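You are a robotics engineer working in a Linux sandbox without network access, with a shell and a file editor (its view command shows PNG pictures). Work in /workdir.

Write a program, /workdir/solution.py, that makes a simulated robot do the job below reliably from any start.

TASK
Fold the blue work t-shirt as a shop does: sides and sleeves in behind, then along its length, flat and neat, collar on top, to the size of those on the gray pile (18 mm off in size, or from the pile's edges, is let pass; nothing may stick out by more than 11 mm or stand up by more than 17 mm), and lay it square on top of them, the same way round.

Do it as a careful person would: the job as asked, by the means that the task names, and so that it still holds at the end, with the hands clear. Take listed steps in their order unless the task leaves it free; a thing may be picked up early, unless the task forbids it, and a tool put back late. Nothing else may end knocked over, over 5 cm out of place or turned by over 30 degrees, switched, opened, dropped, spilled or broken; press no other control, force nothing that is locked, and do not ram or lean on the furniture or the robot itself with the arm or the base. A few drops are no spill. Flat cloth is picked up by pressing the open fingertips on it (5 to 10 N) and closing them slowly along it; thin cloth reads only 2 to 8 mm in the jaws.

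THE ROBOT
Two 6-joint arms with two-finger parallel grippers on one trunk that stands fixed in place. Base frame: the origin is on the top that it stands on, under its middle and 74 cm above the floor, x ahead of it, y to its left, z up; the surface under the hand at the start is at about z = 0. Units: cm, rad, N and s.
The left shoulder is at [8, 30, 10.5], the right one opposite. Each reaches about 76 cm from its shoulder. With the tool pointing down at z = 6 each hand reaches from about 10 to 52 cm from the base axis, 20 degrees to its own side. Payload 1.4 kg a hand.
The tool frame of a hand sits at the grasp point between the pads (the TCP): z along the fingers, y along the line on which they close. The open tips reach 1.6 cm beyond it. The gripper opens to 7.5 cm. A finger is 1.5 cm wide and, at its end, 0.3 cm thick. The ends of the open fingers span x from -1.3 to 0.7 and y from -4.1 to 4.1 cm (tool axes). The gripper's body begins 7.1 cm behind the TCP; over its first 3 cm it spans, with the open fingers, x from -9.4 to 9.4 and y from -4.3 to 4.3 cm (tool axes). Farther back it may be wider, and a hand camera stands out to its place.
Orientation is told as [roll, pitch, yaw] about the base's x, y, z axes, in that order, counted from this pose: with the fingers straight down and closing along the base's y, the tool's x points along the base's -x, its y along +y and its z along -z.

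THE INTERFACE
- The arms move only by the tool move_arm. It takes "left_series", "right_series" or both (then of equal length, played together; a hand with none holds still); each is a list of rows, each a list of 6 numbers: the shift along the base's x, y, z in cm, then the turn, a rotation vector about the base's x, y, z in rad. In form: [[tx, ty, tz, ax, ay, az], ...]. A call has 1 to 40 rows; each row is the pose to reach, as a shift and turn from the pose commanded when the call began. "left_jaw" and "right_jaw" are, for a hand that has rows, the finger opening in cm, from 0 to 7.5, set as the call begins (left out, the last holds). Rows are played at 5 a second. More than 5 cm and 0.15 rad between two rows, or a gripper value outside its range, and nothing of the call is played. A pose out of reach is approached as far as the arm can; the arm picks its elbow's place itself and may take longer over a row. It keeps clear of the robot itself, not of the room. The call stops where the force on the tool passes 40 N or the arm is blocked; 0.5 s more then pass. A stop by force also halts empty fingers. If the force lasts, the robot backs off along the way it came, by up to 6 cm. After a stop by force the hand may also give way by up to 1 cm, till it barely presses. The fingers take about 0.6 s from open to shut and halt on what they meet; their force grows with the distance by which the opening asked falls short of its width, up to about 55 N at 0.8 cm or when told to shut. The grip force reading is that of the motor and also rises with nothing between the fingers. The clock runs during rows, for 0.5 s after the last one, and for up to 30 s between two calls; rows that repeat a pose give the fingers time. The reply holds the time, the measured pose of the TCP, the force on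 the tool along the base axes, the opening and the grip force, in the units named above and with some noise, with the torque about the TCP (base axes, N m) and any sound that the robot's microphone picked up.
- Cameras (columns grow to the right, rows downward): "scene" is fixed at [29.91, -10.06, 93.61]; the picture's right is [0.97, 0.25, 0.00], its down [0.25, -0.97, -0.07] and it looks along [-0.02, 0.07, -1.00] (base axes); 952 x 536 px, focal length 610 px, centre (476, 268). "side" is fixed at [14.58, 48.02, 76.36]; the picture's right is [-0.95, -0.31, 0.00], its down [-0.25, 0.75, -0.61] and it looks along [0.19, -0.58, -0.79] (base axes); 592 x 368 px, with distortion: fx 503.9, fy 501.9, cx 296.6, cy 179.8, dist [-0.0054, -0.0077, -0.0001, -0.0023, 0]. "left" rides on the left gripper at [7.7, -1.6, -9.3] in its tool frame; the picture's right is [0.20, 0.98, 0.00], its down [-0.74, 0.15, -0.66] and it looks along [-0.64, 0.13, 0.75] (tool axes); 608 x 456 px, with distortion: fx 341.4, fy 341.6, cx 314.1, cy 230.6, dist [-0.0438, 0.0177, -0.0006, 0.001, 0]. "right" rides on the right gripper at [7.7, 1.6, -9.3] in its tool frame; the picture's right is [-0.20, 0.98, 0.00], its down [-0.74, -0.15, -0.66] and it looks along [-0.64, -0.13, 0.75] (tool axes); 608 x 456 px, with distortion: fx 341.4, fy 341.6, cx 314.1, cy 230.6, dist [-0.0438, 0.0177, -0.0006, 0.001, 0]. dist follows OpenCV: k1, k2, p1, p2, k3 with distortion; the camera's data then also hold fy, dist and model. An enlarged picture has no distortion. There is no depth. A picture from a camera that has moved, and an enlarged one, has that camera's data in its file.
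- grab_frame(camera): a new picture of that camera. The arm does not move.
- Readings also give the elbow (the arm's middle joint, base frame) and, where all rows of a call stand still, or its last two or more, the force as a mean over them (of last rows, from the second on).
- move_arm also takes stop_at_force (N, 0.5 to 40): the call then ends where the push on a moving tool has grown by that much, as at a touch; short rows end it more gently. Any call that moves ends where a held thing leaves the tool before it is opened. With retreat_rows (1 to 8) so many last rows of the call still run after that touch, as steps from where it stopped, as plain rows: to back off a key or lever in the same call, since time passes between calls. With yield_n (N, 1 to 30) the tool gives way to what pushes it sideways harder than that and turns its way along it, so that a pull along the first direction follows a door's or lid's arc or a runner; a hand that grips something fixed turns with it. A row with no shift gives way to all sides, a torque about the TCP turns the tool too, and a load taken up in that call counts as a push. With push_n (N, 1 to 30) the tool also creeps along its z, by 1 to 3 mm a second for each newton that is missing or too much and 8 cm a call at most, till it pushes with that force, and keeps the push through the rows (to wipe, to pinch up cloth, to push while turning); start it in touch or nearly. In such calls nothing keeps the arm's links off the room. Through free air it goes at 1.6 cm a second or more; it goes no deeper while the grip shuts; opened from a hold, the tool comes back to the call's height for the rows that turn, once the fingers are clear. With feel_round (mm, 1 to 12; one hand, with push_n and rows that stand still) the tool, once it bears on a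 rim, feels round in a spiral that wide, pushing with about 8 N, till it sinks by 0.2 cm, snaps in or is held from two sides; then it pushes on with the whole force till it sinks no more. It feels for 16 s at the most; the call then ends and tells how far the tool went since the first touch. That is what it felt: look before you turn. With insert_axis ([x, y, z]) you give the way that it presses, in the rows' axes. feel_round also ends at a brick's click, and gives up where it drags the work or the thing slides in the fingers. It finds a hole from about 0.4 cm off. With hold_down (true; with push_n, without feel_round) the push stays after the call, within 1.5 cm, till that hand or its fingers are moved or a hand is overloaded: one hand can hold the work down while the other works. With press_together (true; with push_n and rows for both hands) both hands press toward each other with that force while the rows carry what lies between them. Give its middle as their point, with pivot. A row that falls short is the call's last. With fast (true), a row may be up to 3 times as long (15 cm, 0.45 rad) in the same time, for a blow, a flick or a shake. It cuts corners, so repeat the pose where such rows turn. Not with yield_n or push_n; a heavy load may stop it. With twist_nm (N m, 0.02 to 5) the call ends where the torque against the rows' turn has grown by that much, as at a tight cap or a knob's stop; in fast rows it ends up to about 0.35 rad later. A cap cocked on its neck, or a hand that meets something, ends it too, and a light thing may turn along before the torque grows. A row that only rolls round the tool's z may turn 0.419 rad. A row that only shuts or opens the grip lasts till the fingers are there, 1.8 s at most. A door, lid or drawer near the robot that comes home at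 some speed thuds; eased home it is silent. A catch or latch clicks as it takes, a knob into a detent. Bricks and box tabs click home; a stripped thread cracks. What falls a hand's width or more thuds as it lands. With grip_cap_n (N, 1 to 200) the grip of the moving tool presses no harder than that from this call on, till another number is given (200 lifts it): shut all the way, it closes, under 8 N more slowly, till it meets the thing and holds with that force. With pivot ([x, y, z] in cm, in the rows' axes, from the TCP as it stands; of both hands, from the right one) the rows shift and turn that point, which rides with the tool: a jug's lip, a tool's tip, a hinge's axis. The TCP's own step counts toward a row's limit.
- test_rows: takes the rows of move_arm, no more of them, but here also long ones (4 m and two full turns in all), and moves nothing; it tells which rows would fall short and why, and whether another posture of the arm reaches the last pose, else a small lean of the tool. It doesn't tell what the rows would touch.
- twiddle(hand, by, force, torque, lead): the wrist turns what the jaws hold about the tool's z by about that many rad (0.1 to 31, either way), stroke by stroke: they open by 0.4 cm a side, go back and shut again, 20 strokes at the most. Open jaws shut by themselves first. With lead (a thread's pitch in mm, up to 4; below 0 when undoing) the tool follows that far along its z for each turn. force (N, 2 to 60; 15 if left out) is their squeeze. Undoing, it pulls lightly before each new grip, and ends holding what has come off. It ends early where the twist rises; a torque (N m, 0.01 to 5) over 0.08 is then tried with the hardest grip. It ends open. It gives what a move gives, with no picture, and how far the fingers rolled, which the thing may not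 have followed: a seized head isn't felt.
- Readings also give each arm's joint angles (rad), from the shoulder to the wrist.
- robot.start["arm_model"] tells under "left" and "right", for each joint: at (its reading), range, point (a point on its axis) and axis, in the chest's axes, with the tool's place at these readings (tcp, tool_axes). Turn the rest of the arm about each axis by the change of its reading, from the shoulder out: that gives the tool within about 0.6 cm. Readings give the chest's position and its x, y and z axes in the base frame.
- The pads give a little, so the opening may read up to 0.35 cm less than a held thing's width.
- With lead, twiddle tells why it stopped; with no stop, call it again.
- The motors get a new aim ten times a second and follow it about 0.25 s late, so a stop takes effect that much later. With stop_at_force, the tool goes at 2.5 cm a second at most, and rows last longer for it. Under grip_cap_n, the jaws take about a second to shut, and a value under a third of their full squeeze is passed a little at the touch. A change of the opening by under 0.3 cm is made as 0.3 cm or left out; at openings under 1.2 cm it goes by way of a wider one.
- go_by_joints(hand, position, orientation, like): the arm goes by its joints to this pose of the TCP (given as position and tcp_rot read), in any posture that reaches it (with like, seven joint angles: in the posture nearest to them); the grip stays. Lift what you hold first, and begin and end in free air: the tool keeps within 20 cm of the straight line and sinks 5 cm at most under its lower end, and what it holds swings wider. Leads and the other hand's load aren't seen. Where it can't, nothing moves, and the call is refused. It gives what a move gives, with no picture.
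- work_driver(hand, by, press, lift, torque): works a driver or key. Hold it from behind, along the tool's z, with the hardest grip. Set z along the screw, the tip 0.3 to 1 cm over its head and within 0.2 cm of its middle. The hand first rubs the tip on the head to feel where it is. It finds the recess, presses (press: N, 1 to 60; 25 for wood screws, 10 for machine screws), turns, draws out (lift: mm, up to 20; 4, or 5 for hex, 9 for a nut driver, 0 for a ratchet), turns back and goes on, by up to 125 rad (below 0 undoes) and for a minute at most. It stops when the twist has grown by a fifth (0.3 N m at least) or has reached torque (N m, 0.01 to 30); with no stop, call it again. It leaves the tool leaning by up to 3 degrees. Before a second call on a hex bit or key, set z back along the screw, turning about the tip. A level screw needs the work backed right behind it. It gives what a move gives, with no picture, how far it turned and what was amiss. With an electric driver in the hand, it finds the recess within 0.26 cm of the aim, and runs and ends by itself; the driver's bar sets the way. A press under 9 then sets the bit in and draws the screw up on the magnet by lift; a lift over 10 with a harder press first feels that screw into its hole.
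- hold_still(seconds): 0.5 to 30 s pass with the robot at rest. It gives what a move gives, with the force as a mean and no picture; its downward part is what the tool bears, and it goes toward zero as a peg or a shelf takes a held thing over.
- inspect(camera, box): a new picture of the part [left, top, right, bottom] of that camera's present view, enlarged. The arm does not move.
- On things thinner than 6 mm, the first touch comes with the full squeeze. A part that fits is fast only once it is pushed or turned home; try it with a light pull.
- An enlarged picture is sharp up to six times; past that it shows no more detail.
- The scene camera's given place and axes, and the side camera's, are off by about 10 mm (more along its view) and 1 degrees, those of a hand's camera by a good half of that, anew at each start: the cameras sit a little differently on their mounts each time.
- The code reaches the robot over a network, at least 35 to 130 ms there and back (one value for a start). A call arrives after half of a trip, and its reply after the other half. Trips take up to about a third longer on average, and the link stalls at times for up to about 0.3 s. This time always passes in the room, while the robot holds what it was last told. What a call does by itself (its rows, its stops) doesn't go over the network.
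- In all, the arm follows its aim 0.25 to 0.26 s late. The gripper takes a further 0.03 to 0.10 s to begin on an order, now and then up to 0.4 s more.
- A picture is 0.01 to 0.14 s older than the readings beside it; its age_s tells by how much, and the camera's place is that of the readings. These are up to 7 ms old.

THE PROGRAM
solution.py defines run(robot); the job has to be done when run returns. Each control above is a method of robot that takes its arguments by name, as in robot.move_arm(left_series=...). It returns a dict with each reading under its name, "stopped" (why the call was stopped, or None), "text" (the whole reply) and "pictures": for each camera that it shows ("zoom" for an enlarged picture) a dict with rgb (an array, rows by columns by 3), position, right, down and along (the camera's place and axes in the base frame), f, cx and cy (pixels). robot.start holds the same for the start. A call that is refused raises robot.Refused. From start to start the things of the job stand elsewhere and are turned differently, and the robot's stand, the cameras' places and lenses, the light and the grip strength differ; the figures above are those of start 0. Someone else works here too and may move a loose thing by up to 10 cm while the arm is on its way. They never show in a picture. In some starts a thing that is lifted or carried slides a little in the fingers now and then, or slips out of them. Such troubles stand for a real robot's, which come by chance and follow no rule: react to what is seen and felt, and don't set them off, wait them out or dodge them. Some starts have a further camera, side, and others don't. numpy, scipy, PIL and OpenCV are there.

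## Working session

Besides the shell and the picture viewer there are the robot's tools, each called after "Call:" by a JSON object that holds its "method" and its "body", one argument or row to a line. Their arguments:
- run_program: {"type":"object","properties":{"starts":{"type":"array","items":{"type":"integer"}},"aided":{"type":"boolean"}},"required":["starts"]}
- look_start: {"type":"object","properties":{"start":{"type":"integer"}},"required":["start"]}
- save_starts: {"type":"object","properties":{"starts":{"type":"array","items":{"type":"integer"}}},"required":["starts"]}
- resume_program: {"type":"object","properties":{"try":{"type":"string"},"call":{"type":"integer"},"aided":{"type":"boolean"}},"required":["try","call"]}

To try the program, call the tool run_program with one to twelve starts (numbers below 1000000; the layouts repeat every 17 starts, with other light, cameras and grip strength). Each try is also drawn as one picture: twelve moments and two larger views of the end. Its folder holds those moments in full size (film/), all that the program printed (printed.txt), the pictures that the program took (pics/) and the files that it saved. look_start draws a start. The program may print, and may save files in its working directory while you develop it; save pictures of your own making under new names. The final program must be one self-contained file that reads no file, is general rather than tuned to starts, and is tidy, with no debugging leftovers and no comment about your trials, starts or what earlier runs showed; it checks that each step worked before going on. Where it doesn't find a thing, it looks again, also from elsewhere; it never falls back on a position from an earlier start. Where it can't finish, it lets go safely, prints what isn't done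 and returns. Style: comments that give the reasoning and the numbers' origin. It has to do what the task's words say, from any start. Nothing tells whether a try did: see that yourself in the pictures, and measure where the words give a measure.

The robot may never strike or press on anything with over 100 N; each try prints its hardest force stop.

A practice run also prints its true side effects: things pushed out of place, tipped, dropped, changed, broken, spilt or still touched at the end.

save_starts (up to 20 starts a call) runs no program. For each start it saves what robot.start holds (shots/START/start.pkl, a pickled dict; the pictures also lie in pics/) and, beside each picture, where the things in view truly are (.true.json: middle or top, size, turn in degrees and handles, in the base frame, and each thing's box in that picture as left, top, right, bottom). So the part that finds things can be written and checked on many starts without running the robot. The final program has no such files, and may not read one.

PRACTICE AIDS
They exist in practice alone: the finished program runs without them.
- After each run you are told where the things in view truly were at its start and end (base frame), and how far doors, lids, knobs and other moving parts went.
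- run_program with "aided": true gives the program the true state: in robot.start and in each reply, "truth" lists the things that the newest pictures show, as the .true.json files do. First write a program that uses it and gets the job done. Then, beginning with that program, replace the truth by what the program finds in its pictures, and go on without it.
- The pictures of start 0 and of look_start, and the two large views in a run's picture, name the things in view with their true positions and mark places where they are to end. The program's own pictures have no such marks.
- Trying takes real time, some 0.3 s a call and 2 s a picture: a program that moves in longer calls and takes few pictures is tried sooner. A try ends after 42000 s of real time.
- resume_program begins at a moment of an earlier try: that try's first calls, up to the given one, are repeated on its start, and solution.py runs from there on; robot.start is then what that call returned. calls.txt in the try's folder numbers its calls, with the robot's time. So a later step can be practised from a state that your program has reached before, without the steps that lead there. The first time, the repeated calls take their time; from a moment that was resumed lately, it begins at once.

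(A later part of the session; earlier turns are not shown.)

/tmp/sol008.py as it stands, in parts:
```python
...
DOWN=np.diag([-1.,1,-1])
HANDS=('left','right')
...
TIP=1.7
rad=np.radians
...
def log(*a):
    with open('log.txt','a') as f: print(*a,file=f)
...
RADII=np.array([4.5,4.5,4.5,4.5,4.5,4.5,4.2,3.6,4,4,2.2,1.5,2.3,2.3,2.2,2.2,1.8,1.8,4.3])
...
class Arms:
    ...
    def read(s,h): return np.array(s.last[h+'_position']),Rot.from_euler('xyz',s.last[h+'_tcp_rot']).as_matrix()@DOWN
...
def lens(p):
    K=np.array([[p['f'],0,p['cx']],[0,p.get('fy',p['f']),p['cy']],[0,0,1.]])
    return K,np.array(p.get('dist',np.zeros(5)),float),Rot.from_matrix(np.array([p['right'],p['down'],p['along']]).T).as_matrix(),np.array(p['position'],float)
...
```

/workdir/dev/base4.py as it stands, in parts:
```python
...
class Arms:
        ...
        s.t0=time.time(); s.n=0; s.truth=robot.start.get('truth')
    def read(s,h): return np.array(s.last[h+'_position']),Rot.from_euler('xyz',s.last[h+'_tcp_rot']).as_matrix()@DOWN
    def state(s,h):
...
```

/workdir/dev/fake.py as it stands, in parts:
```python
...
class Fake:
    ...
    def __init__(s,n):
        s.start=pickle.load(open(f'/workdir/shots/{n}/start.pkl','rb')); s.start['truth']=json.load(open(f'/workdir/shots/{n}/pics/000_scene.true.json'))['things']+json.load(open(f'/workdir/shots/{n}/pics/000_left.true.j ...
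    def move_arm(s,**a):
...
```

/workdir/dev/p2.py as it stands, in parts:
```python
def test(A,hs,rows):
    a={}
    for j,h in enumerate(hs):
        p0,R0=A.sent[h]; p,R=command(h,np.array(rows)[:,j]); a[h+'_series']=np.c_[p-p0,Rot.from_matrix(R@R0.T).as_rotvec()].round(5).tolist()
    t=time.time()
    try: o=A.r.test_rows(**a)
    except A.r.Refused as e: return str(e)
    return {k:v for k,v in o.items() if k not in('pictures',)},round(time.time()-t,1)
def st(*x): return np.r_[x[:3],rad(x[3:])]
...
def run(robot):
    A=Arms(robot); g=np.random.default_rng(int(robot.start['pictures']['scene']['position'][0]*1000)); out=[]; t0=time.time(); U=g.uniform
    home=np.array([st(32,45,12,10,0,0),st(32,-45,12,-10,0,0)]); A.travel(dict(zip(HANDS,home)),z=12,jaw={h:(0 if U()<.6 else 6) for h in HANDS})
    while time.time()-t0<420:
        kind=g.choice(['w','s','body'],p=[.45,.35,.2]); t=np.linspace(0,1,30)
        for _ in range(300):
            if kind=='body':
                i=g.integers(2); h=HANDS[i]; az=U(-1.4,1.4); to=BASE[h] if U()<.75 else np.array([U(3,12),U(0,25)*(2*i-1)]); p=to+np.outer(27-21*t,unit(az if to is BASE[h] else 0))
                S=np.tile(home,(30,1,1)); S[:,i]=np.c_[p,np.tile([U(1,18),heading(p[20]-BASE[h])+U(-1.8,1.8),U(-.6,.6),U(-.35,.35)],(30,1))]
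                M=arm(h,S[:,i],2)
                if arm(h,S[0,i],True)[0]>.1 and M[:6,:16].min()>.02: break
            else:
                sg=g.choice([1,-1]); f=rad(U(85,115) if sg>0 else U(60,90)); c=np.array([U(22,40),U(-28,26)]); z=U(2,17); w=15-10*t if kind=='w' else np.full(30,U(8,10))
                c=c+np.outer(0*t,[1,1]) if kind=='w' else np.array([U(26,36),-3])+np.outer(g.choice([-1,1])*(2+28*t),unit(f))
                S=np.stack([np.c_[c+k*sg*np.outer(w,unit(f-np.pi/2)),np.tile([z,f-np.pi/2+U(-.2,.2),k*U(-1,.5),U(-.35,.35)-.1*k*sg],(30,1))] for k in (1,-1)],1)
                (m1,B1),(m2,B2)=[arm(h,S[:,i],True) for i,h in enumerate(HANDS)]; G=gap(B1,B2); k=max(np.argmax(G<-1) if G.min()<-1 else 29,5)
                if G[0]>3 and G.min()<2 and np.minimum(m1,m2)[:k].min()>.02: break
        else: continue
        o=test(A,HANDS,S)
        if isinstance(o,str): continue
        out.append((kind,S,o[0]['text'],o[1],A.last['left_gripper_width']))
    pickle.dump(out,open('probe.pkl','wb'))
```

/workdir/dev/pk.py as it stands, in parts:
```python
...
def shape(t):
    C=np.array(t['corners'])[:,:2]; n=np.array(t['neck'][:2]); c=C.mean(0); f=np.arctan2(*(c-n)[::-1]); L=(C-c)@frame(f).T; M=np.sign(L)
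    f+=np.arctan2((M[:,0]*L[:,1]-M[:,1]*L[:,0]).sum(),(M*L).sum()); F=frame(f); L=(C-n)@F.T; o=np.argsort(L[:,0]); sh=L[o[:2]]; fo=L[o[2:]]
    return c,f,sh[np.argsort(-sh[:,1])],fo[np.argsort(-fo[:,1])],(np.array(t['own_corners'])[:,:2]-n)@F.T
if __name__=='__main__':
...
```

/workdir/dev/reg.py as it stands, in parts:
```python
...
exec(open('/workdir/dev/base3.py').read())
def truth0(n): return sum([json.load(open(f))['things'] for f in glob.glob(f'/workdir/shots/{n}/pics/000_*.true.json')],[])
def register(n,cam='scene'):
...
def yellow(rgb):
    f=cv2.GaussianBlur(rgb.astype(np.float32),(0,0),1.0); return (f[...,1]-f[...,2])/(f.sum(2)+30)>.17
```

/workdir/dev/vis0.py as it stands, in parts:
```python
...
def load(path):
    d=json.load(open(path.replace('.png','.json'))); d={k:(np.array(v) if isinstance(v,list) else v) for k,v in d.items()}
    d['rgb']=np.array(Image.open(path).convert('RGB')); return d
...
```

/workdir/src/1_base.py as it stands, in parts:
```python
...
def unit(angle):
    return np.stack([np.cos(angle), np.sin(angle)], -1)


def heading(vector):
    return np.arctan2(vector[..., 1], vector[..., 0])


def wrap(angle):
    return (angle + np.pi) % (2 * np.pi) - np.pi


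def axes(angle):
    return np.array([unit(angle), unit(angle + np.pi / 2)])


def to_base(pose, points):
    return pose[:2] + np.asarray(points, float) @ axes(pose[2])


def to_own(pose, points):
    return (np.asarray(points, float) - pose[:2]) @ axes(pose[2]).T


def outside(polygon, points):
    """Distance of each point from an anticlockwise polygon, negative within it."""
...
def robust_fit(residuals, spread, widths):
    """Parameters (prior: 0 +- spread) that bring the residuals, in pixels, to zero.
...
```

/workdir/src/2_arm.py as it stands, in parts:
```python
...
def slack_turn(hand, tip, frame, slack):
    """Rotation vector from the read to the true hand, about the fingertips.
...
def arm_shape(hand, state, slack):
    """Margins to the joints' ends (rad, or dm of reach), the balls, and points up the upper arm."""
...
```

View /tmp/a.png

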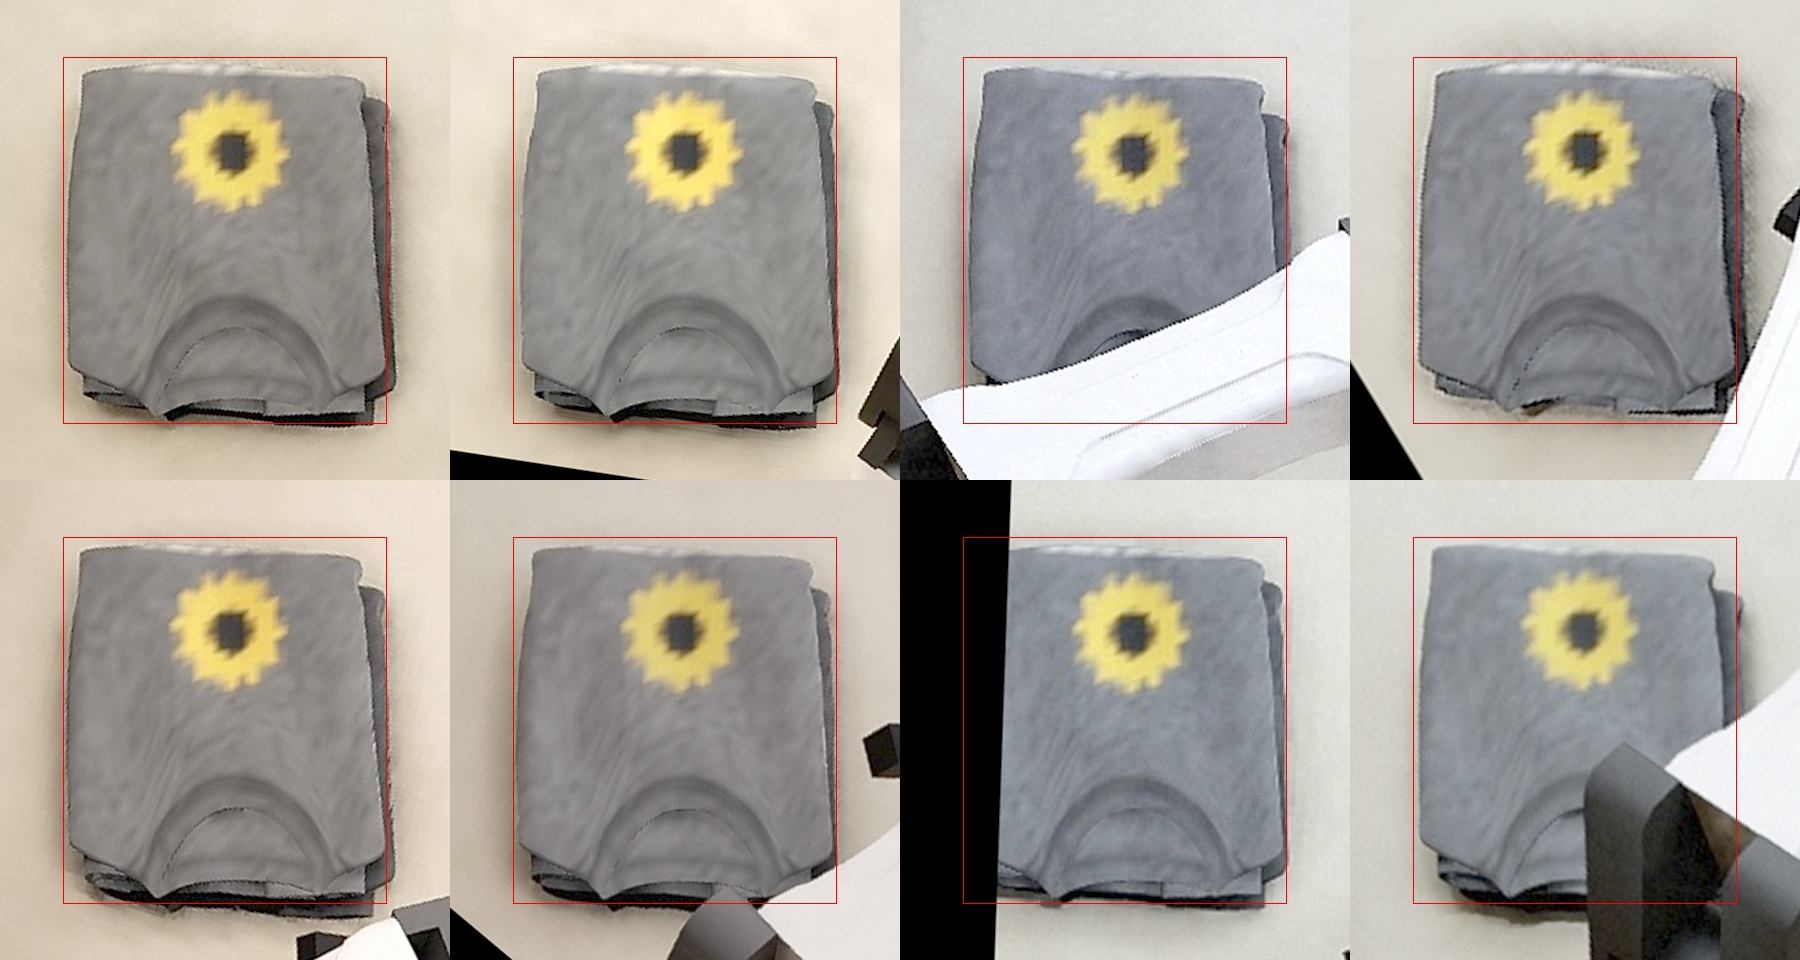

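```bash
cd /workdir; cat > src/4_vision.py <<'E'
# ---------------------------------------------------------------- the things
# Outlines are measured from pictures, in cm.  A shirt's heading runs from its collar to its hem,
# which on a folded one is from the collar to the fold.

# The spread shirt, from the back of its neck: collar point, shoulder, sleeve, armpit, hem.
HALF_SHIRT = np.array([[0, 0], [-0.15, 2.2], [-0.6, 4.3], [-1.65, 5.8], [-0.5, 6.85], [1.45, 12.1],
                       [3.45, 17.2], [9.55, 27.45], [10.55, 28.15], [20.25, 22.1], [18.65, 18.23],
                       [48.15, 18.23]])
SHIRT = np.vstack([HALF_SHIRT * [1, -1], HALF_SHIRT[:0:-1]])
SHIRT_Z = 0.3

# A gray folded shirt, from its middle; it fills 24.4 by 21.5 cm.
FOLDED = np.array([[10.9, -9.1], [11.6, -3.7], [11.8, 2.3], [11.3, 9.4], [9.3, 9.5], [5.3, 10.2],
                   [-8.2, 10.3], [-9.8, 9.3], [-10.5, 5.7], [-11.8, 4.3], [-11, 0], [-11.6, -2.7],
                   [-11.6, -9.3], [-9.2, -9.3], [-8.3, -10.6], [2.7, -9.9], [8.7, -9.2]])
HALF_SIZE = np.array([12.2, 10.75])
PILE_GEAR = np.array([5.7, -0.7])              # the yellow print on the upper shirt
LOWER_SHIRT = np.array([-0.9, -0.4, rad(-3)])  # the lower shirt's pose in the upper one's axes
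PILE_Z = 4.1


# ---------------------------------------------------------------- pictures

class View:
    """A picture, its camera, and what the robot itself hides in it."""

    def __init__(self, picture, balls, hand=None, tip=None, tool=None, opening=0.0):
        smooth = cv2.GaussianBlur(picture["rgb"].astype(np.float32), (0, 0), 1.0)
        red, green, blue = np.moveaxis(smooth, -1, 0)
        total = red + green + blue + 30    # shares ignore the exposure; 30 drowns the dark noise
        self.red, self.light = red, np.log(total)
        self.blue = (blue - red) / total > 0.1
        self.yellow = (green - blue) / total > 0.17
        self.lens = np.array([[picture["f"], 0, picture["cx"]],
                              [0, picture.get("fy", picture["f"]), picture["cy"]], [0, 0, 1.0]])
        self.distortion = np.array(picture.get("dist", np.zeros(5)), float)
        self.place = np.array(picture["position"], float)
        self.turn = Rotation.from_matrix(np.array([picture[k] for k in ("right", "down", "along")]).T)
        self.told = self.place, self.turn
        self.balls, self.hand, self.tip, self.tool, self.opening = balls, hand, tip, tool, opening

    def correct(self, mount, slack=None):
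        """Apply the mount's error (shift and turn; on a hand, in the tool's axes) and the wrist's."""
        place, turn = self.told
        frame = np.eye(3) if self.hand is None else self.tool
        self.place, self.turn = place + frame @ mount[:3], Rotation.from_rotvec(frame @ mount[3:]) * turn
        if self.hand is not None:
            wrist = Rotation.from_rotvec(slack_turn(self.hand, self.tip, self.tool, slack))
            self.place, self.turn = self.tip + wrist.apply(self.place - self.tip), wrist * self.turn
        return self

    def sights(self, pixels):
        """Lines of sight through the pixels, in the camera's axes."""
        if len(pixels) == 0:
            return np.zeros((0, 3))
        flat = cv2.undistortPoints(np.asarray(pixels, float)[:, None], self.lens, self.distortion)
        return np.c_[flat[:, 0], np.ones(len(pixels))]

    def on_level(self, sights, z):
        """Where the lines of sight cross height z, and the pixels per cm there."""
        rays = sights @ self.turn.as_matrix().T
        depth = (z - self.place[2]) / np.minimum(rays[:, 2], -0.01)
        return self.place[:2] + rays[:, :2] * depth[:, None], self.lens[0, 0] / depth

    def sights_to(self, points, z):
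        seen = (np.c_[points, np.broadcast_to(z, len(points))] - self.place) @ self.turn.as_matrix()
        return seen / np.maximum(seen[:, 2:], 1e-3)

    def sample(self, image, points, z):
        """The image's values at base points (..., 2) at height z; NaN outside the picture."""
        sights = self.sights_to(points.reshape(-1, 2), z)
        sights = np.c_[np.clip(sights[:, :2], -1.5, 1.5), np.ones(len(sights))]
        pixels = cv2.projectPoints(sights, np.zeros(3), np.zeros(3), self.lens, self.distortion)[0]
        values = map_coordinates(image.astype(np.float32), pixels[:, 0, ::-1].T, order=1, cval=np.nan)
        return values.reshape(points.shape[:-1])

    def clear(self, sights):
        """Which lines of sight pass the robot by."""
        rays = sights @ self.turn.as_matrix().T
        rays /= np.linalg.norm(rays, axis=1, keepdims=True)
        free = rays[:, 2] < -0.3
        for hand, balls in enumerate(self.balls):
            if hand == self.hand:
                # Its own fingers make a wedge in the tool's plane x = 0.7.
                eye, way = (self.place - self.tip) @ self.tool, rays @ self.tool
                hit = eye + way * ((0.7 - eye[0]) / np.minimum(way[:, :1], -1e-6))
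                free &= (hit[:, 2] > 0.6) | (abs(abs(hit[:, 1]) - self.opening / 2) > 0.9 - hit[:, 2] / 3)
            else:
                miss = np.linalg.norm(np.cross(rays[:, None], balls - self.place), axis=-1)
                free &= (miss > RADII + 1.0).all(1)
        return free

    def blue_edge(self):
        """Lines of sight to the blue cloth's edge, every third pixel, where nothing hides it."""
        mask = cv2.morphologyEx(self.blue.astype(np.uint8), cv2.MORPH_OPEN, np.ones((5, 5)))
        contours = cv2.findContours(mask, cv2.RETR_EXTERNAL, cv2.CHAIN_APPROX_NONE)[0]
        found, steps = [np.zeros((0, 2))], np.arange(-5, 7.1, 0.5)
        for contour in contours:
            if cv2.contourArea(contour) < 400:
                continue
            points = contour[:, 0].astype(float)
            normals = unit(heading(np.roll(points, -4, 0) - np.roll(points, 4, 0)) + np.pi / 2)[::3]
            points = points[::3]
            # Colour is blurred more than brightness, so against the table the step in red is used.
            across = points[:, None] + normals[:, None] * steps[:, None]
            red = map_coordinates(self.red, [across[..., 1], across[..., 0]], order=1, cval=-1)
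            shift = (steps[np.diff(red).argmax(1)] + 0.25) * (red[:, -1] > 1.8 * red[:, 0] + 15)
            found.append((points + normals * shift[:, None])[red.min(1) >= 0])
        sights = self.sights(np.vstack(found))
        return sights[self.clear(sights)]

    def gears(self, z):
        """Middles of the yellow prints, taken to lie at height z, each with whether it is on blue."""
        mask = cv2.morphologyEx(self.yellow.astype(np.uint8), cv2.MORPH_OPEN, np.ones((3, 3)))
        for contour in cv2.findContours(mask, cv2.RETR_EXTERNAL, cv2.CHAIN_APPROX_NONE)[0]:
            rim = self.on_level(self.sights(contour[:, 0]), z)[0]
            middle, radius = cv2.minEnclosingCircle(rim.astype(np.float32))
            if 2.5 < radius < 5.5 and in_work_area(rim).all():    # the print is 7.8 cm across
                around = self.sample(self.blue, middle + 5 * unit(np.arange(0, 6.3, 0.3)), z)
                yield np.array(middle), np.nansum(around) > 5


def in_work_area(points):
    """On the table before the robot; there are blue and yellow things elsewhere in the room."""
    return (points[:, 0] > 0) & (points[:, 0] < 72) & (abs(points[:, 1]) < 68)


def blue_outline(view, z):
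    points = view.on_level(view.blue_edge(), z)[0]
    return points[in_work_area(points)]


def match(polygon, points, guess, widths=(4, 4, 2, 2, 1, 0.5, 0.5)):
    """The pose near guess that lays the polygon on the points, and the share that then fits."""
    change, left = robust_fit(lambda x: outside(polygon, to_own(guess + x, points)), [20, 20, 1], widths)
    return guess + change, np.mean(abs(left) < 1.5 * widths[-1])


def find_spread_shirt(view, polygon=SHIRT):
    """The shirt's pose, tried from twelve headings, or None."""
    points = blue_outline(view, SHIRT_Z)
    if len(points) < 60:
        return None
    middle = (points.min(0) + points.max(0)) / 2
    tries = [match(polygon, points[::5], np.r_[middle - [23, polygon[:, 1].mean()] @ axes(a), a],
                   (8, 8, 4, 4, 2, 2, 1)) for a in rad(np.arange(-150, 181, 30))]
    pose, share = match(polygon, points, max(tries, key=lambda t: t[1])[0])
    return np.r_[pose[:2], wrap(pose[2])] if share > 0.7 else None


def calibrate(views, shirt):
    """Fit the shirt's pose, the cameras' mounts and the wrists' slack to the shirt's known outline.

    The hands' readings tie it all to the base.  The spreads are the errors that the robot's
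    description gives.  Returns pose, mounts (left, right, scene), slack and the share that fits.
    """
    edges = [view.blue_edge()[::2] for view in views]
    edges = [e[in_work_area(view.on_level(e, SHIRT_Z)[0])] for view, e in zip(views, edges)]

    def split(x):
        return shirt + x[:3], x[3:21].reshape(3, 6), x[21:].reshape(2, 3)

    def residuals(x):
        pose, mounts, slack = split(x)
        points, scales = zip(*[
            (view.correct(mounts[2]) if view.hand is None
             else view.correct(mounts[view.hand], slack[view.hand])).on_level(edge, SHIRT_Z)
            for view, edge in zip(views, edges)])
        return outside(SHIRT, to_own(pose, np.vstack(points))) * np.concatenate(scales)

    spread = [3, 3, 0.04] + ([0.4] * 3 + [0.008] * 3) * 2 + [1, 1, 2] + [0.015] * 3 + [0.05] * 6
    x, left = robust_fit(residuals, spread, (30, 30, 15, 15, 8, 8, 4, 4, 3, 3))
    return *split(x), np.mean(abs(left) < 3)


def pile_edges(view, upper, lower, reach):
    """Where the pile's rim shows against the table, looked for within reach of where it is expected.

    Returns rows of: on the upper shirt (0 or 1), the rim's point and normal in that shirt's own
    axes, and the point seen.  Each shirt is taken as its outline at two heights.
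    """
    sides = np.roll(FOLDED, -1, 0) - FOLDED
    counts = np.ceil(np.linalg.norm(sides, axis=1) / 0.7).astype(int)
    rim = np.vstack([p + np.outer((np.arange(n) + 0.5) / n, s) for p, s, n in zip(FOLDED, sides, counts)])
    normals = np.repeat(unit(heading(sides) - np.pi / 2), counts, 0)
    levels = [(upper, 3.6), (upper, 2.7), (lower, 1.5), (lower, 0.5)]
    steps, found = np.arange(-reach, reach, 0.08), [np.zeros((0, 7))]
    for pose, z in levels:
        sights = view.sights_to(to_base(pose, rim), z)
        outermost = view.clear(sights)
        for other, other_z in levels:
            outermost &= outside(FOLDED, to_own(other, view.on_level(sights, other_z)[0])) > -0.01
        if outermost.any():
            points, out = rim[outermost], normals[outermost]
            across = to_base(pose, points[:, None] + out[:, None] * steps[:, None])
            light = view.sample(view.light, across, z)
            rise = np.nan_to_num(light[:, 4:] - light[:, :-4])
            rows, best = np.arange(len(points)), rise.argmax(1) + 2
            near = abs(steps - steps[best, None]) < 0.6
            gray = np.where(near, view.sample(view.blue, across, z), 0).sum(1) < 1
            keep = gray & (rise.max(1) > 0.15)
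            found.append(np.c_[np.full(len(points), z > 2), points, out, across[rows, best]][keep])
    return np.vstack(found)


def fit_pile(views, guess, stacked=None, spread=(3, 3, 0.3), reaches=(3.0, 1.5)):
    """The upper gray shirt's pose, and how many cm of rim bear it out.

    stacked is its pose before cloth was drawn over it.  When it is nudged from there, the lower
    shirt goes along by a little over half.
    """
    def lower(upper):
        above = upper if stacked is None else stacked + [0.65, 0.65, 0.5] * (upper - stacked)
        return np.r_[to_base(above, LOWER_SHIRT[:2]), above[2] + LOWER_SHIRT[2]]

    def residuals(x):
        own = np.where(seen[:, :1], to_own(guess + x, seen[:, 5:]), to_own(lower(guess + x), seen[:, 5:]))
        return ((own - seen[:, 1:3]) * seen[:, 3:5]).sum(1)

    pose, left = guess, np.zeros(0)
    for reach in reaches:
        seen = np.vstack([pile_edges(view, pose, lower(pose), reach) for view in views])
        change, left = robust_fit(residuals, spread, reach * np.array([0.6, 0.4, 0.25, 0.25]))
        pose = guess + change
    return pose, 0.7 * np.sum(abs(left) < 0.35)


def find_pile(view):
    """The pile's pose, from the print that is not on blue and the rim round it, or None."""
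    tries = [fit_pile([view], np.r_[gear - PILE_GEAR @ axes(a), a], spread=(1.5, 1.5, 0.2))
             for gear, on_blue in view.gears(PILE_Z) if not on_blue for a in rad(np.arange(-160, 181, 20))]
    pose, support = max(tries, key=lambda t: t[1], default=(None, 0))
    return fit_pile([view], pose, reaches=(1.5, 1.0))[0] if support > 22 else None


def side_line(points, side, start, end):
    """Line (slope, offset) through a side's points between start and end along the own x."""
    points = points[(points[:, 0] > start) & (points[:, 0] < end) & (points[:, 1] * side > 6)]
    if len(points) < 6 or np.ptp(points[:, 0]) < 0.4 * (end - start):
        return None
    line = np.polyfit(*points.T, 1)
    for _ in range(3):
        line = np.polyfit(*points.T, 1, w=1 / (1 + (points[:, 1] - np.polyval(line, points[:, 0])) ** 2))
    return line


def square_up(points, pose, half_length):
    """Lay a rectangle on an outline, starting from pose.

    Its heading is the mean of the two sides' and the front edge's.  Returns the pose, the lines of
    the left, right and front edges in its axes, and its half length; or None if an edge is missing.
    """
    for _ in range(4):
        own = to_own(pose, points)
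        lines = [side_line(own, side, 5 - half_length, half_length - 2.5) for side in (1, -1)]
        lines.append(side_line(own[:, ::-1], 1, -7.5, 7.5))
        back = own[(own[:, 0] < -6) & (abs(own[:, 1]) < 9), 0]
        if any(line is None for line in lines) or len(back) < 6:
            return None
        left, right, front = lines
        half_length = (front[1] - back.min()) / 2
        middle = [front[1] - half_length, (left[1] + right[1]) / 2]
        pose = np.r_[to_base(pose, middle), pose[2] + np.arctan((left[0] + right[0] - front[0]) / 3)]
    return pose, lines, half_length


def find_folded(view, z, near):
    """square_up() for the blue cloth, wherever it lies, heading within 45 degrees of near."""
    points = blue_outline(view, z)
    if len(points) < 40:
        return None
    angle = rad(cv2.minAreaRect(points.astype(np.float32))[2])
    angle = near + wrap(4 * (angle - near)) / 4
    own = points @ axes(angle).T
    middle = (own.min(0) + own.max(0)) / 2 @ axes(angle)
    return square_up(points, np.r_[middle, angle], np.ptp(own[:, 0]) / 2)


def draped_outline(view, pile):
    """The folded shirt's outline where it lies partly or wholly on the pile.

    Its rim is 1.2 cm above what bears it.  It is stiff enough to stand 1 cm out over the pile's
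    edge, and beyond that slopes down by about a half.
    """
    sights = view.blue_edge()
    points = view.on_level(sights, PILE_Z)[0]
    for _ in range(4):
        beyond = outside(FOLDED, to_own(pile, points))
        points = view.on_level(sights, 1.2 + np.clip(PILE_Z - 0.5 * (beyond - 1), 0, PILE_Z))[0]
    return points[in_work_area(points)]


E
cat > dev/off.py <<'E'
# offline harness for the perception in src/
import sys,json,glob,os,time,re,pickle
exec(''.join(open(f).read() for f in sorted(glob.glob('/workdir/src/[124]_*.py'))))
np.set_printoptions(suppress=True,precision=2,linewidth=200)
def truth0(n): return sum([json.load(open(f))['things'] for f in sorted(glob.glob(f'/workdir/shots/{n}/pics/000_*.true.json'))],[])
def tblue(T): return [t for t in T if 'blue' in t['name']][0]
def tshirt(T):
    c=np.array(tblue(T)['own_corners'])[:,:2]; f=heading(c[0]-c[1])+np.pi/2; return np.r_[(c[0]+c[1])/2-48.15*unit(f),f]
def tpile(T):
    t=[t for t in T if 'gray' in t['name'] and t['centre'][2]>2]; return np.r_[t[0]['centre'][:2],rad(t[0]['yaw']-90)] if t else None
def mkview(p,o,cam):
    tips=[];tools=[];balls=[]
    for i,h in enumerate(HANDS):
        M=Rotation.from_euler('xyz',o[h+'_tcp_rot']); R=M.as_matrix()@DOWN; tip=np.array(o[h+'_position'])+TIP*R[:,2]; tips.append(tip); tools.append(R)
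        balls.append(arm_shape(i,np.r_[tip,M.as_euler('ZXY')*[1,1,-1]],np.zeros(3))[1])
    if cam=='scene': v=View(p,balls)
    else: i=HANDS.index(cam); v=View(p,balls,i,tips[i],tools[i],o[cam+'_gripper_width'])
    v.truth=p.get('truth') or []; v.rgb=p['rgb']; v.tips=tips; return v
def view(run,tag,cam,cal=None):
    f=f'/workdir/runs/{run}/{tag}_{cam}'
    if not os.path.exists(f+'.json'): return None
    p=json.load(open(f+'.json')); p['rgb']=cv2.imread(f+'.jpg')[...,::-1]; v=mkview(p,p['read'],cam)
    if cal is not None: v.correct(cal[1][2]) if cam=='scene' else v.correct(cal[1][v.hand],cal[2][v.hand])
    return v
def view0(n):
    o=pickle.load(open(f'/workdir/shots/{n}/start.pkl','rb')); return mkview(o['pictures']['scene'],o,'scene')
def diff(a,b): return None if a is None or b is None else np.r_[to_own(b,a[:2]),np.degrees(wrap(a[2]-b[2]))]
E
cat > /tmp/t1.py <<'E'
exec(open('/workdir/dev/off.py').read())
print(*[f'{n}{diff(find_spread_shirt(view0(n)),tshirt(truth0(n)))}' for n in range(20)])
CAL={}
for n in (0,1,2,3,6,7,8,10,11,14,15,16):
    r=f'008_start{n}'; V=[view0(n),view(r,'w','scene')]+[view(r,t,h) for t in 'wv' for h in HANDS]; t=time.process_time()
    s=find_spread_shirt(V[1]); t1=time.process_time(); c=CAL[n]=calibrate(V,s); t2=time.process_time(); p=find_pile(V[1])
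    print(n,diff(c[0],tshirt(V[1].truth)),'slack',np.degrees(c[2]).ravel().round(1),'%.2f'%c[3],'pile',diff(p,tpile(truth0(n))),'cpu %.1f %.1f %.1f'%(t1-t,t2-t1,time.process_time()-t2))
pickle.dump(CAL,open('/tmp/cal.pkl','wb'))
E
timeout 500 python3 /tmp/t1.py | tr -s ' '
```

```text
0[1.26 1.01 0.02] 1[-0.46 0.72 0.23] 2[ 0.47 1.49 -0. ] 3[ 0.4 0.62 -0.19] 4[-0.13 1.46 0.9 ] 5[ 2.66 -0.63 -0.06] 6None 7[-2.2 0.89 0.03] 8[-0.73 0.78 0.25] 9None 10[-0.27 1.33 -1.25] 11[ 0.54 -2.06 -0.09] 12[1.78 0.91 0.46] 13[-1.57 0.65 1.05] 14[-0.31 0.91 0.88] 15[-1.02 -0.59 -0.38] 16[ 0.05 -0.29 -0.56] 17[ 1.99 -0.5 0.11] 18[ 0.38 -0.9 -1.01] 19[ 3.77 -0.97 -0.35]
0 [0.56 0.14 0.29] slack [0.2 1.4 1.2 0.6 1.6 0.8] 0.96 pile [-1.09 0.67 0.68] cpu 0.1 0.7 0.9
1 [ 1.02 -0.04 0.26] slack [ 0.9 -1.4 -0.8 0.5 -0.7 -1.5] 0.94 pile [-0.83 1.26 -0.19] cpu 0.1 0.7 0.9
2 [-0.35 0.72 -0.1 ] slack [ 1.8 3. 0.1 -1.5 -3. -0.6] 0.89 pile [-0.95 -0.4 -0.39] cpu 0.1 0.6 0.8
3 [ 0.3 0.13 -0.4 ] slack [-1.3 -3.2 0.1 1.9 -0.7 0.4] 0.80 pile [ 0.11 0.44 -0.7 ] cpu 0.1 0.8 0.8Traceback (most recent call last):
  File "/tmp/t1.py", line 6, in <module>
    s=find_spread_shirt(V[1]); t1=time.process_time(); c=CAL[n]=calibrate(V,s); t2=time.process_time(); p=find_pile(V[1])
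                                                                ~~~~~~~~~^^^^^
  File "<string>", line 393, in calibrate
  File "<string>", line 62, in robust_fit
  File "<string>", line 385, in residuals
  File "<string>", line 382, in split
TypeError: unsupported operand type(s) for +: 'NoneType' and 'float'
```

```bash
cd /workdir; ls; ls src dev; wc -l src/*; ls runs | tail -30
```

```text
dev
pics
runs
shots
solution.py
src
start0
dev:
base0.py
base1.py
base2.py
base3.py
base4.py
c6.py
c7.py
e1.py
e2.py
e3.py
e4.py
e5.py
e6.py
e7.py
fake.py
kin.py
mk.py
mont.py
off.py
p1.py
p2.py
pinchlog.py
pk.py
pnp.py
pnp2.py
reg.py
stops.py
top.py
top2.py
tr.py
tr2.py
vis0.py

src:
1_base.py
2_arm.py
4_vision.py
   68 src/1_base.py
  153 src/2_arm.py
  292 src/4_vision.py
  513 total
006_start5
007_start0
007_start1
007_start10
007_start12
007_start13
007_start16
007_start2
007_start4
007_start5
007_start7
007_start8
007_start9
008_start0
008_start1
008_start10
008_start11
008_start14
008_start15
008_start16
008_start2
008_start3
008_start6
008_start7
008_start8
009_start0
010_start0
010_start1
010_start2
010_start7
```

```bash
cd /workdir; cat src/1_base.py src/2_arm.py
```

```text
import cv2
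import numpy as np
from scipy.linalg import block_diag
from scipy.ndimage import map_coordinates
from scipy.spatial.transform import Rotation

HANDS = ("left", "right")
LEFT, RIGHT = 0, 1
rad = np.radians


class GiveUp(Exception):
    """The job cannot go on; the text says why."""


# ---------------------------------------------------------------- plane geometry
# A pose is (x, y, heading).  Its own axes are (along the heading, to the left of it).

def unit(angle):
    return np.stack([np.cos(angle), np.sin(angle)], -1)


def heading(vector):
    return np.arctan2(vector[..., 1], vector[..., 0])


def wrap(angle):
    return (angle + np.pi) % (2 * np.pi) - np.pi


def axes(angle):
    return np.array([unit(angle), unit(angle + np.pi / 2)])


def to_base(pose, points):
    return pose[:2] + np.asarray(points, float) @ axes(pose[2])


def to_own(pose, points):
    return (np.asarray(points, float) - pose[:2]) @ axes(pose[2]).T


def outside(polygon, points):
    """Distance of each point from an anticlockwise polygon, negative within it."""
    side = np.roll(polygon, -1, 0) - polygon
    reach = points[:, None] - polygon
    along = np.clip((reach * side).sum(-1) / ((side * side).sum(-1) + 1e-9), 0, 1)
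    distance = np.linalg.norm(reach - along[..., None] * side, axis=-1).min(1)
    winding = wrap(np.diff(heading(reach), append=heading(reach[:, :1]))).sum(1)
    return np.where(abs(winding) > np.pi, -distance, distance)


def robust_fit(residuals, spread, widths):
    """Parameters (prior: 0 +- spread) that bring the residuals, in pixels, to zero.

    Each pass ignores what lies well beyond its width, so the fit goes from coarse to fine.
    Neighbouring edge points err together, so six of them count as one.
    """
    spread = np.asarray(spread, float)
    x, eye = np.zeros(len(spread)), np.eye(len(spread))
    for width in widths:
        now = residuals(x * spread)
        slope = np.stack([(residuals((x + 0.01 * e) * spread) - now) * 100 for e in eye], 1)
        weight = 1 / (1 + (now / width) ** 2) ** 2 / width ** 2 / 6
        x -= np.linalg.solve(slope.T @ (weight[:, None] * slope) + eye, slope.T @ (weight * now) + x)
    return x * spread, residuals(x * spread)


# ---------------------------------------------------------------- the arms
# A hand's state is (x, y, z, yaw, tilt, lean).  x, y, z is the point between the fingertips.
# A pinch raises a ridge of cloth in the direction yaw; the hand's camera is on the other side.
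# tilt points the fingers to the left of the ridge, lean points them along it.

TIP = 1.7                                     # shut fingertips beyond the TCP
DOWN = np.diag([-1.0, 1.0, -1.0])             # the tool's axes at roll = pitch = yaw = 0
# Lengths and ranges are those of robot.start["arm_model"].
FEET = np.array([[6.0, 30.0], [6.0, -30.0]])  # the upright first axes
SHOULDER = np.array([2.0, 10.5])              # outward from that axis, and up
UPPER_ARM, FOREARM, FOREARM_CRANK, WRIST_LINK = 26.4, 25.22, 0.2403, 7.4
WRIST = np.array([-4.4, 0.0, -16.5])          # where the last two axes meet, in the tool's axes
# Balls (x, y, z, radius) that cover the right gripper, in its tool's axes; the left is mirrored.
HAND_BALLS = np.array([
    [-4.4, 0, -16.5, 4.2], [-4.4, 0, -12, 3.6], [-5.5, 0, -8.2, 4], [-2, 0, -8.2, 4],  # body
    [8.6, 1.7, -10.4, 2.2], [3.5, 1, -11, 1.5],                                        # camera
    [-7.3, 3.2, -6.7, 2.3], [-7.3, -3.2, -6.7, 2.3], [-3.6, 3, -4.2, 2.2], [-3.6, -3, -4.2, 2.2],
    [-0.7, 2.5, -1, 1.8], [-0.7, -2.5, -1, 1.8]])                                      # fingers
RADII = np.r_[HAND_BALLS[:, 3], 4.3, [4.5] * 6]  # then the wrist's motor and the two long links
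CAMERA_BALL, WRIST_BALLS = 4, [0, 1, 2, 12]
ELBOW_X = -5.5      # keeps the elbow within the table's back edge, where there is a wall


def tool_axes(state):
    """The tool's x, y and z as columns."""
    (cy, ct, cl), (sy, st, sl) = (np.moveaxis(f(state[..., 3:]), -1, 0) for f in (np.cos, np.sin))
    ridge = np.stack([cy, sy, 0 * cy], -1)
    closing = np.stack([-sy * ct, cy * ct, st], -1)
    down = np.stack([-sy * st, cy * st, -ct], -1)
    cl, sl = cl[..., None], sl[..., None]
    return np.stack([down * sl - ridge * cl, closing, down * cl + ridge * sl], -1)


def slack_turn(hand, tip, frame, slack):
    """Rotation vector from the read to the true hand, about the fingertips.

    slack is the play of the three wrist joints, whose axes go round with the arm.
    """
    out = unit(heading(tip[..., :2] - FEET[hand]))
    side = np.stack([-out[..., 1], out[..., 0], 0 * out[..., 0]], -1)
    fingers = frame[..., 2]
    return slack[0] * np.cross(fingers, side) + slack[1] * side + slack[2] * fingers


def command(hand, state, slack):
    """TCP and axes to ask for, so that the hand truly takes the state."""
    frame = tool_axes(state)
    turn = -slack_turn(hand, state[..., :3], frame, slack)
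    frame = Rotation.from_rotvec(turn.reshape(-1, 3)).as_matrix().reshape(frame.shape) @ frame
    return state[..., :3] - TIP * frame[..., 2], frame


def arm_shape(hand, state, slack):
    """Margins to the joints' ends (rad, or dm of reach), the balls, and points up the upper arm."""
    tcp, frame = command(hand, state, slack)
    wrist = tcp + frame @ WRIST
    away = wrist[..., :2] - FEET[hand]
    out, across = unit(heading(away)), unit(heading(away) + np.pi / 2)
    outward, sideways = ((d[..., None] * frame[..., :2, :]).sum(-2) for d in (out, across))
    pitch = np.arctan2(outward[..., 2], -frame[..., 2, 2])
    roll = np.arctan2(sideways[..., 0], sideways[..., 1])

    # Shoulder, elbow and wrist bend in one upright plane: (outward, up) from the shoulder.
    hub = np.stack([np.linalg.norm(away, axis=-1), wrist[..., 2]], -1) - SHOULDER
    bend = hub + WRIST_LINK * unit(np.pi / 2 + pitch)
    spare = UPPER_ARM + FOREARM - np.linalg.norm(bend, axis=-1)
    span = UPPER_ARM + FOREARM - np.maximum(spare, 1e-6)

    def corner(a, b, opposite):
        return np.arccos(np.clip((a * a + b * b - opposite ** 2) / (2 * a * b), -1, 1))

    def in_room(points):
        points = np.stack(points, -2) + SHOULDER
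        return np.concatenate([FEET[hand] + points[..., :1] * out[..., None, :], points[..., 1:]], -1)

    upper = heading(bend) + corner(UPPER_ARM, span, FOREARM)
    fore = upper - np.pi + corner(UPPER_ARM, FOREARM, span) - FOREARM_CRANK
    elbow = UPPER_ARM * unit(upper)
    crank = elbow + FOREARM * np.sin(FOREARM_CRANK) * unit(fore + np.pi / 2)
    gripper = HAND_BALLS[:, :3] * [1, 2 * hand - 1, 1] - [0, 0, TIP]
    balls = np.concatenate([
        state[..., None, :3] + gripper @ np.swapaxes(tool_axes(state), -1, -2),
        in_room([hub + 7.3 * unit(pitch), 0.7 * elbow, elbow]
                + [crank + k * (bend - crank) for k in (0.25, 0.5, 0.75, 1)])], -2)
    joints = [spare / 10, 1.535 - abs(np.pi / 2 - pitch + fore), 2.055 - abs(roll),
              (in_room([elbow, crank])[..., 0].min(-1) - ELBOW_X) / 20]
    return joints, balls, in_room([0 * elbow - [2, 6]] + [k * elbow for k in np.linspace(0, 1, 7)])


def distances(a, b):
    squares = (a * a).sum(-1)[..., None] + (b * b).sum(-1)[..., None, :] - 2 * a @ np.swapaxes(b, -1, -2)
    return np.sqrt(np.maximum(squares, 0))


def margins(states, slack):
    """How far states (..., both hands, 6) are from each limit; 0.05 is about 3 degrees or 1 cm.

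    The robot ends a call where it comes too near itself.  test_rows shows that it wants about
    7.5 cm between a hand and its own upper arm, 8 cm to the post at the origin, and 15 cm from a
    wrist to the other upper arm.  It doesn't allow for the hands' cameras; the balls do.
    """
    shapes = [arm_shape(hand, states[..., hand, :], slack[hand]) for hand in (LEFT, RIGHT)]
    found, count = [], len(HAND_BALLS)
    for hand, (joints, balls, upper_arm) in enumerate(shapes):
        under = np.minimum(states[..., hand, 2], 6)
        found += joints + [
            ((distances(balls[..., :count, :], upper_arm).min(-1) - RADII[:count]).min(-1) - 7.5) / 20,
            ((np.linalg.norm(balls[..., :2], axis=-1) - RADII).min(-1) - 8) / 20,
            (distances(balls[..., WRIST_BALLS, :], shapes[1 - hand][2]).min((-1, -2)) - 15) / 40,
            (balls[..., CAMERA_BALL, 2] - under - 2.5) / 10]
    between = distances(shapes[LEFT][1], shapes[RIGHT][1]) - RADII - RADII[:, None]
    return np.stack(found + [between.min((-1, -2)) / 20], -1)


def settle(rows, stiffness, slack):
    """Change yaw, tilt and lean of the rows (n, both hands, 6) as little as keeps all margins.

    stiffness is the cost of changing each angle.  Changes are also kept smooth from row to row.
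    """
    rows = np.array(rows, float)
    count = len(rows)
    wish = rows[..., 3:].ravel().copy()
    stiffness = np.broadcast_to(stiffness, (count, 2, 3)).ravel()
    steps = np.diff(np.eye(count), axis=0)
    cost = np.kron(steps.T @ steps, np.diag([10.0, 3.0, 20.0] * 2)) + np.diag(stiffness)
    probes = np.zeros((7, 1, 2, 6))
    probes[1:, ..., 3:] = 0.01 * np.eye(6).reshape(6, 1, 2, 3)
    for largest in np.geomspace(0.25, 0.01, 30):
        lack = 0.2 * np.logaddexp(0, (0.04 - margins(rows + probes, slack)) / 0.02)
        slope = np.moveaxis((lack[1:] - lack[0]) / 0.01, 0, -1)
        gradient = np.einsum("nki,nk->ni", slope, lack[0]).ravel() + cost @ (rows[..., 3:].ravel() - wish)
        curve = cost + block_diag(*(2 * np.swapaxes(slope, 1, 2) @ slope + 0.3 * np.eye(6)))
        change = np.clip(np.linalg.solve(curve, gradient), -largest, largest)
        rows[..., 3:] -= change.reshape(count, 2, 3)
        if abs(change).max() < 0.003:
            break
    return rows


def paced(way, step, turn=0.085):
    """Rows through the way's states, about step cm or turn rad apart, eased at both ends."""
    way = np.asarray(way, float)
    legs = np.diff(way, axis=0)
    lengths = np.maximum(np.linalg.norm(legs[..., :3], axis=-1) / step,
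                         np.linalg.norm(legs[..., 3:], axis=-1) / turn).max(1)
    marks = np.r_[0, np.cumsum(lengths + 1e-6)]
    shares = np.ones(int(np.ceil(marks[-1])) + (marks[-1] > 1))
    shares[[0, -1]] = 0.5
    at = np.r_[0, np.cumsum(shares)] / shares.sum() * marks[-1]
    columns = [np.interp(at, marks, column) for column in way.reshape(len(way), -1).T]
    return np.stack(columns, 1).reshape(-1, 2, 6)
```

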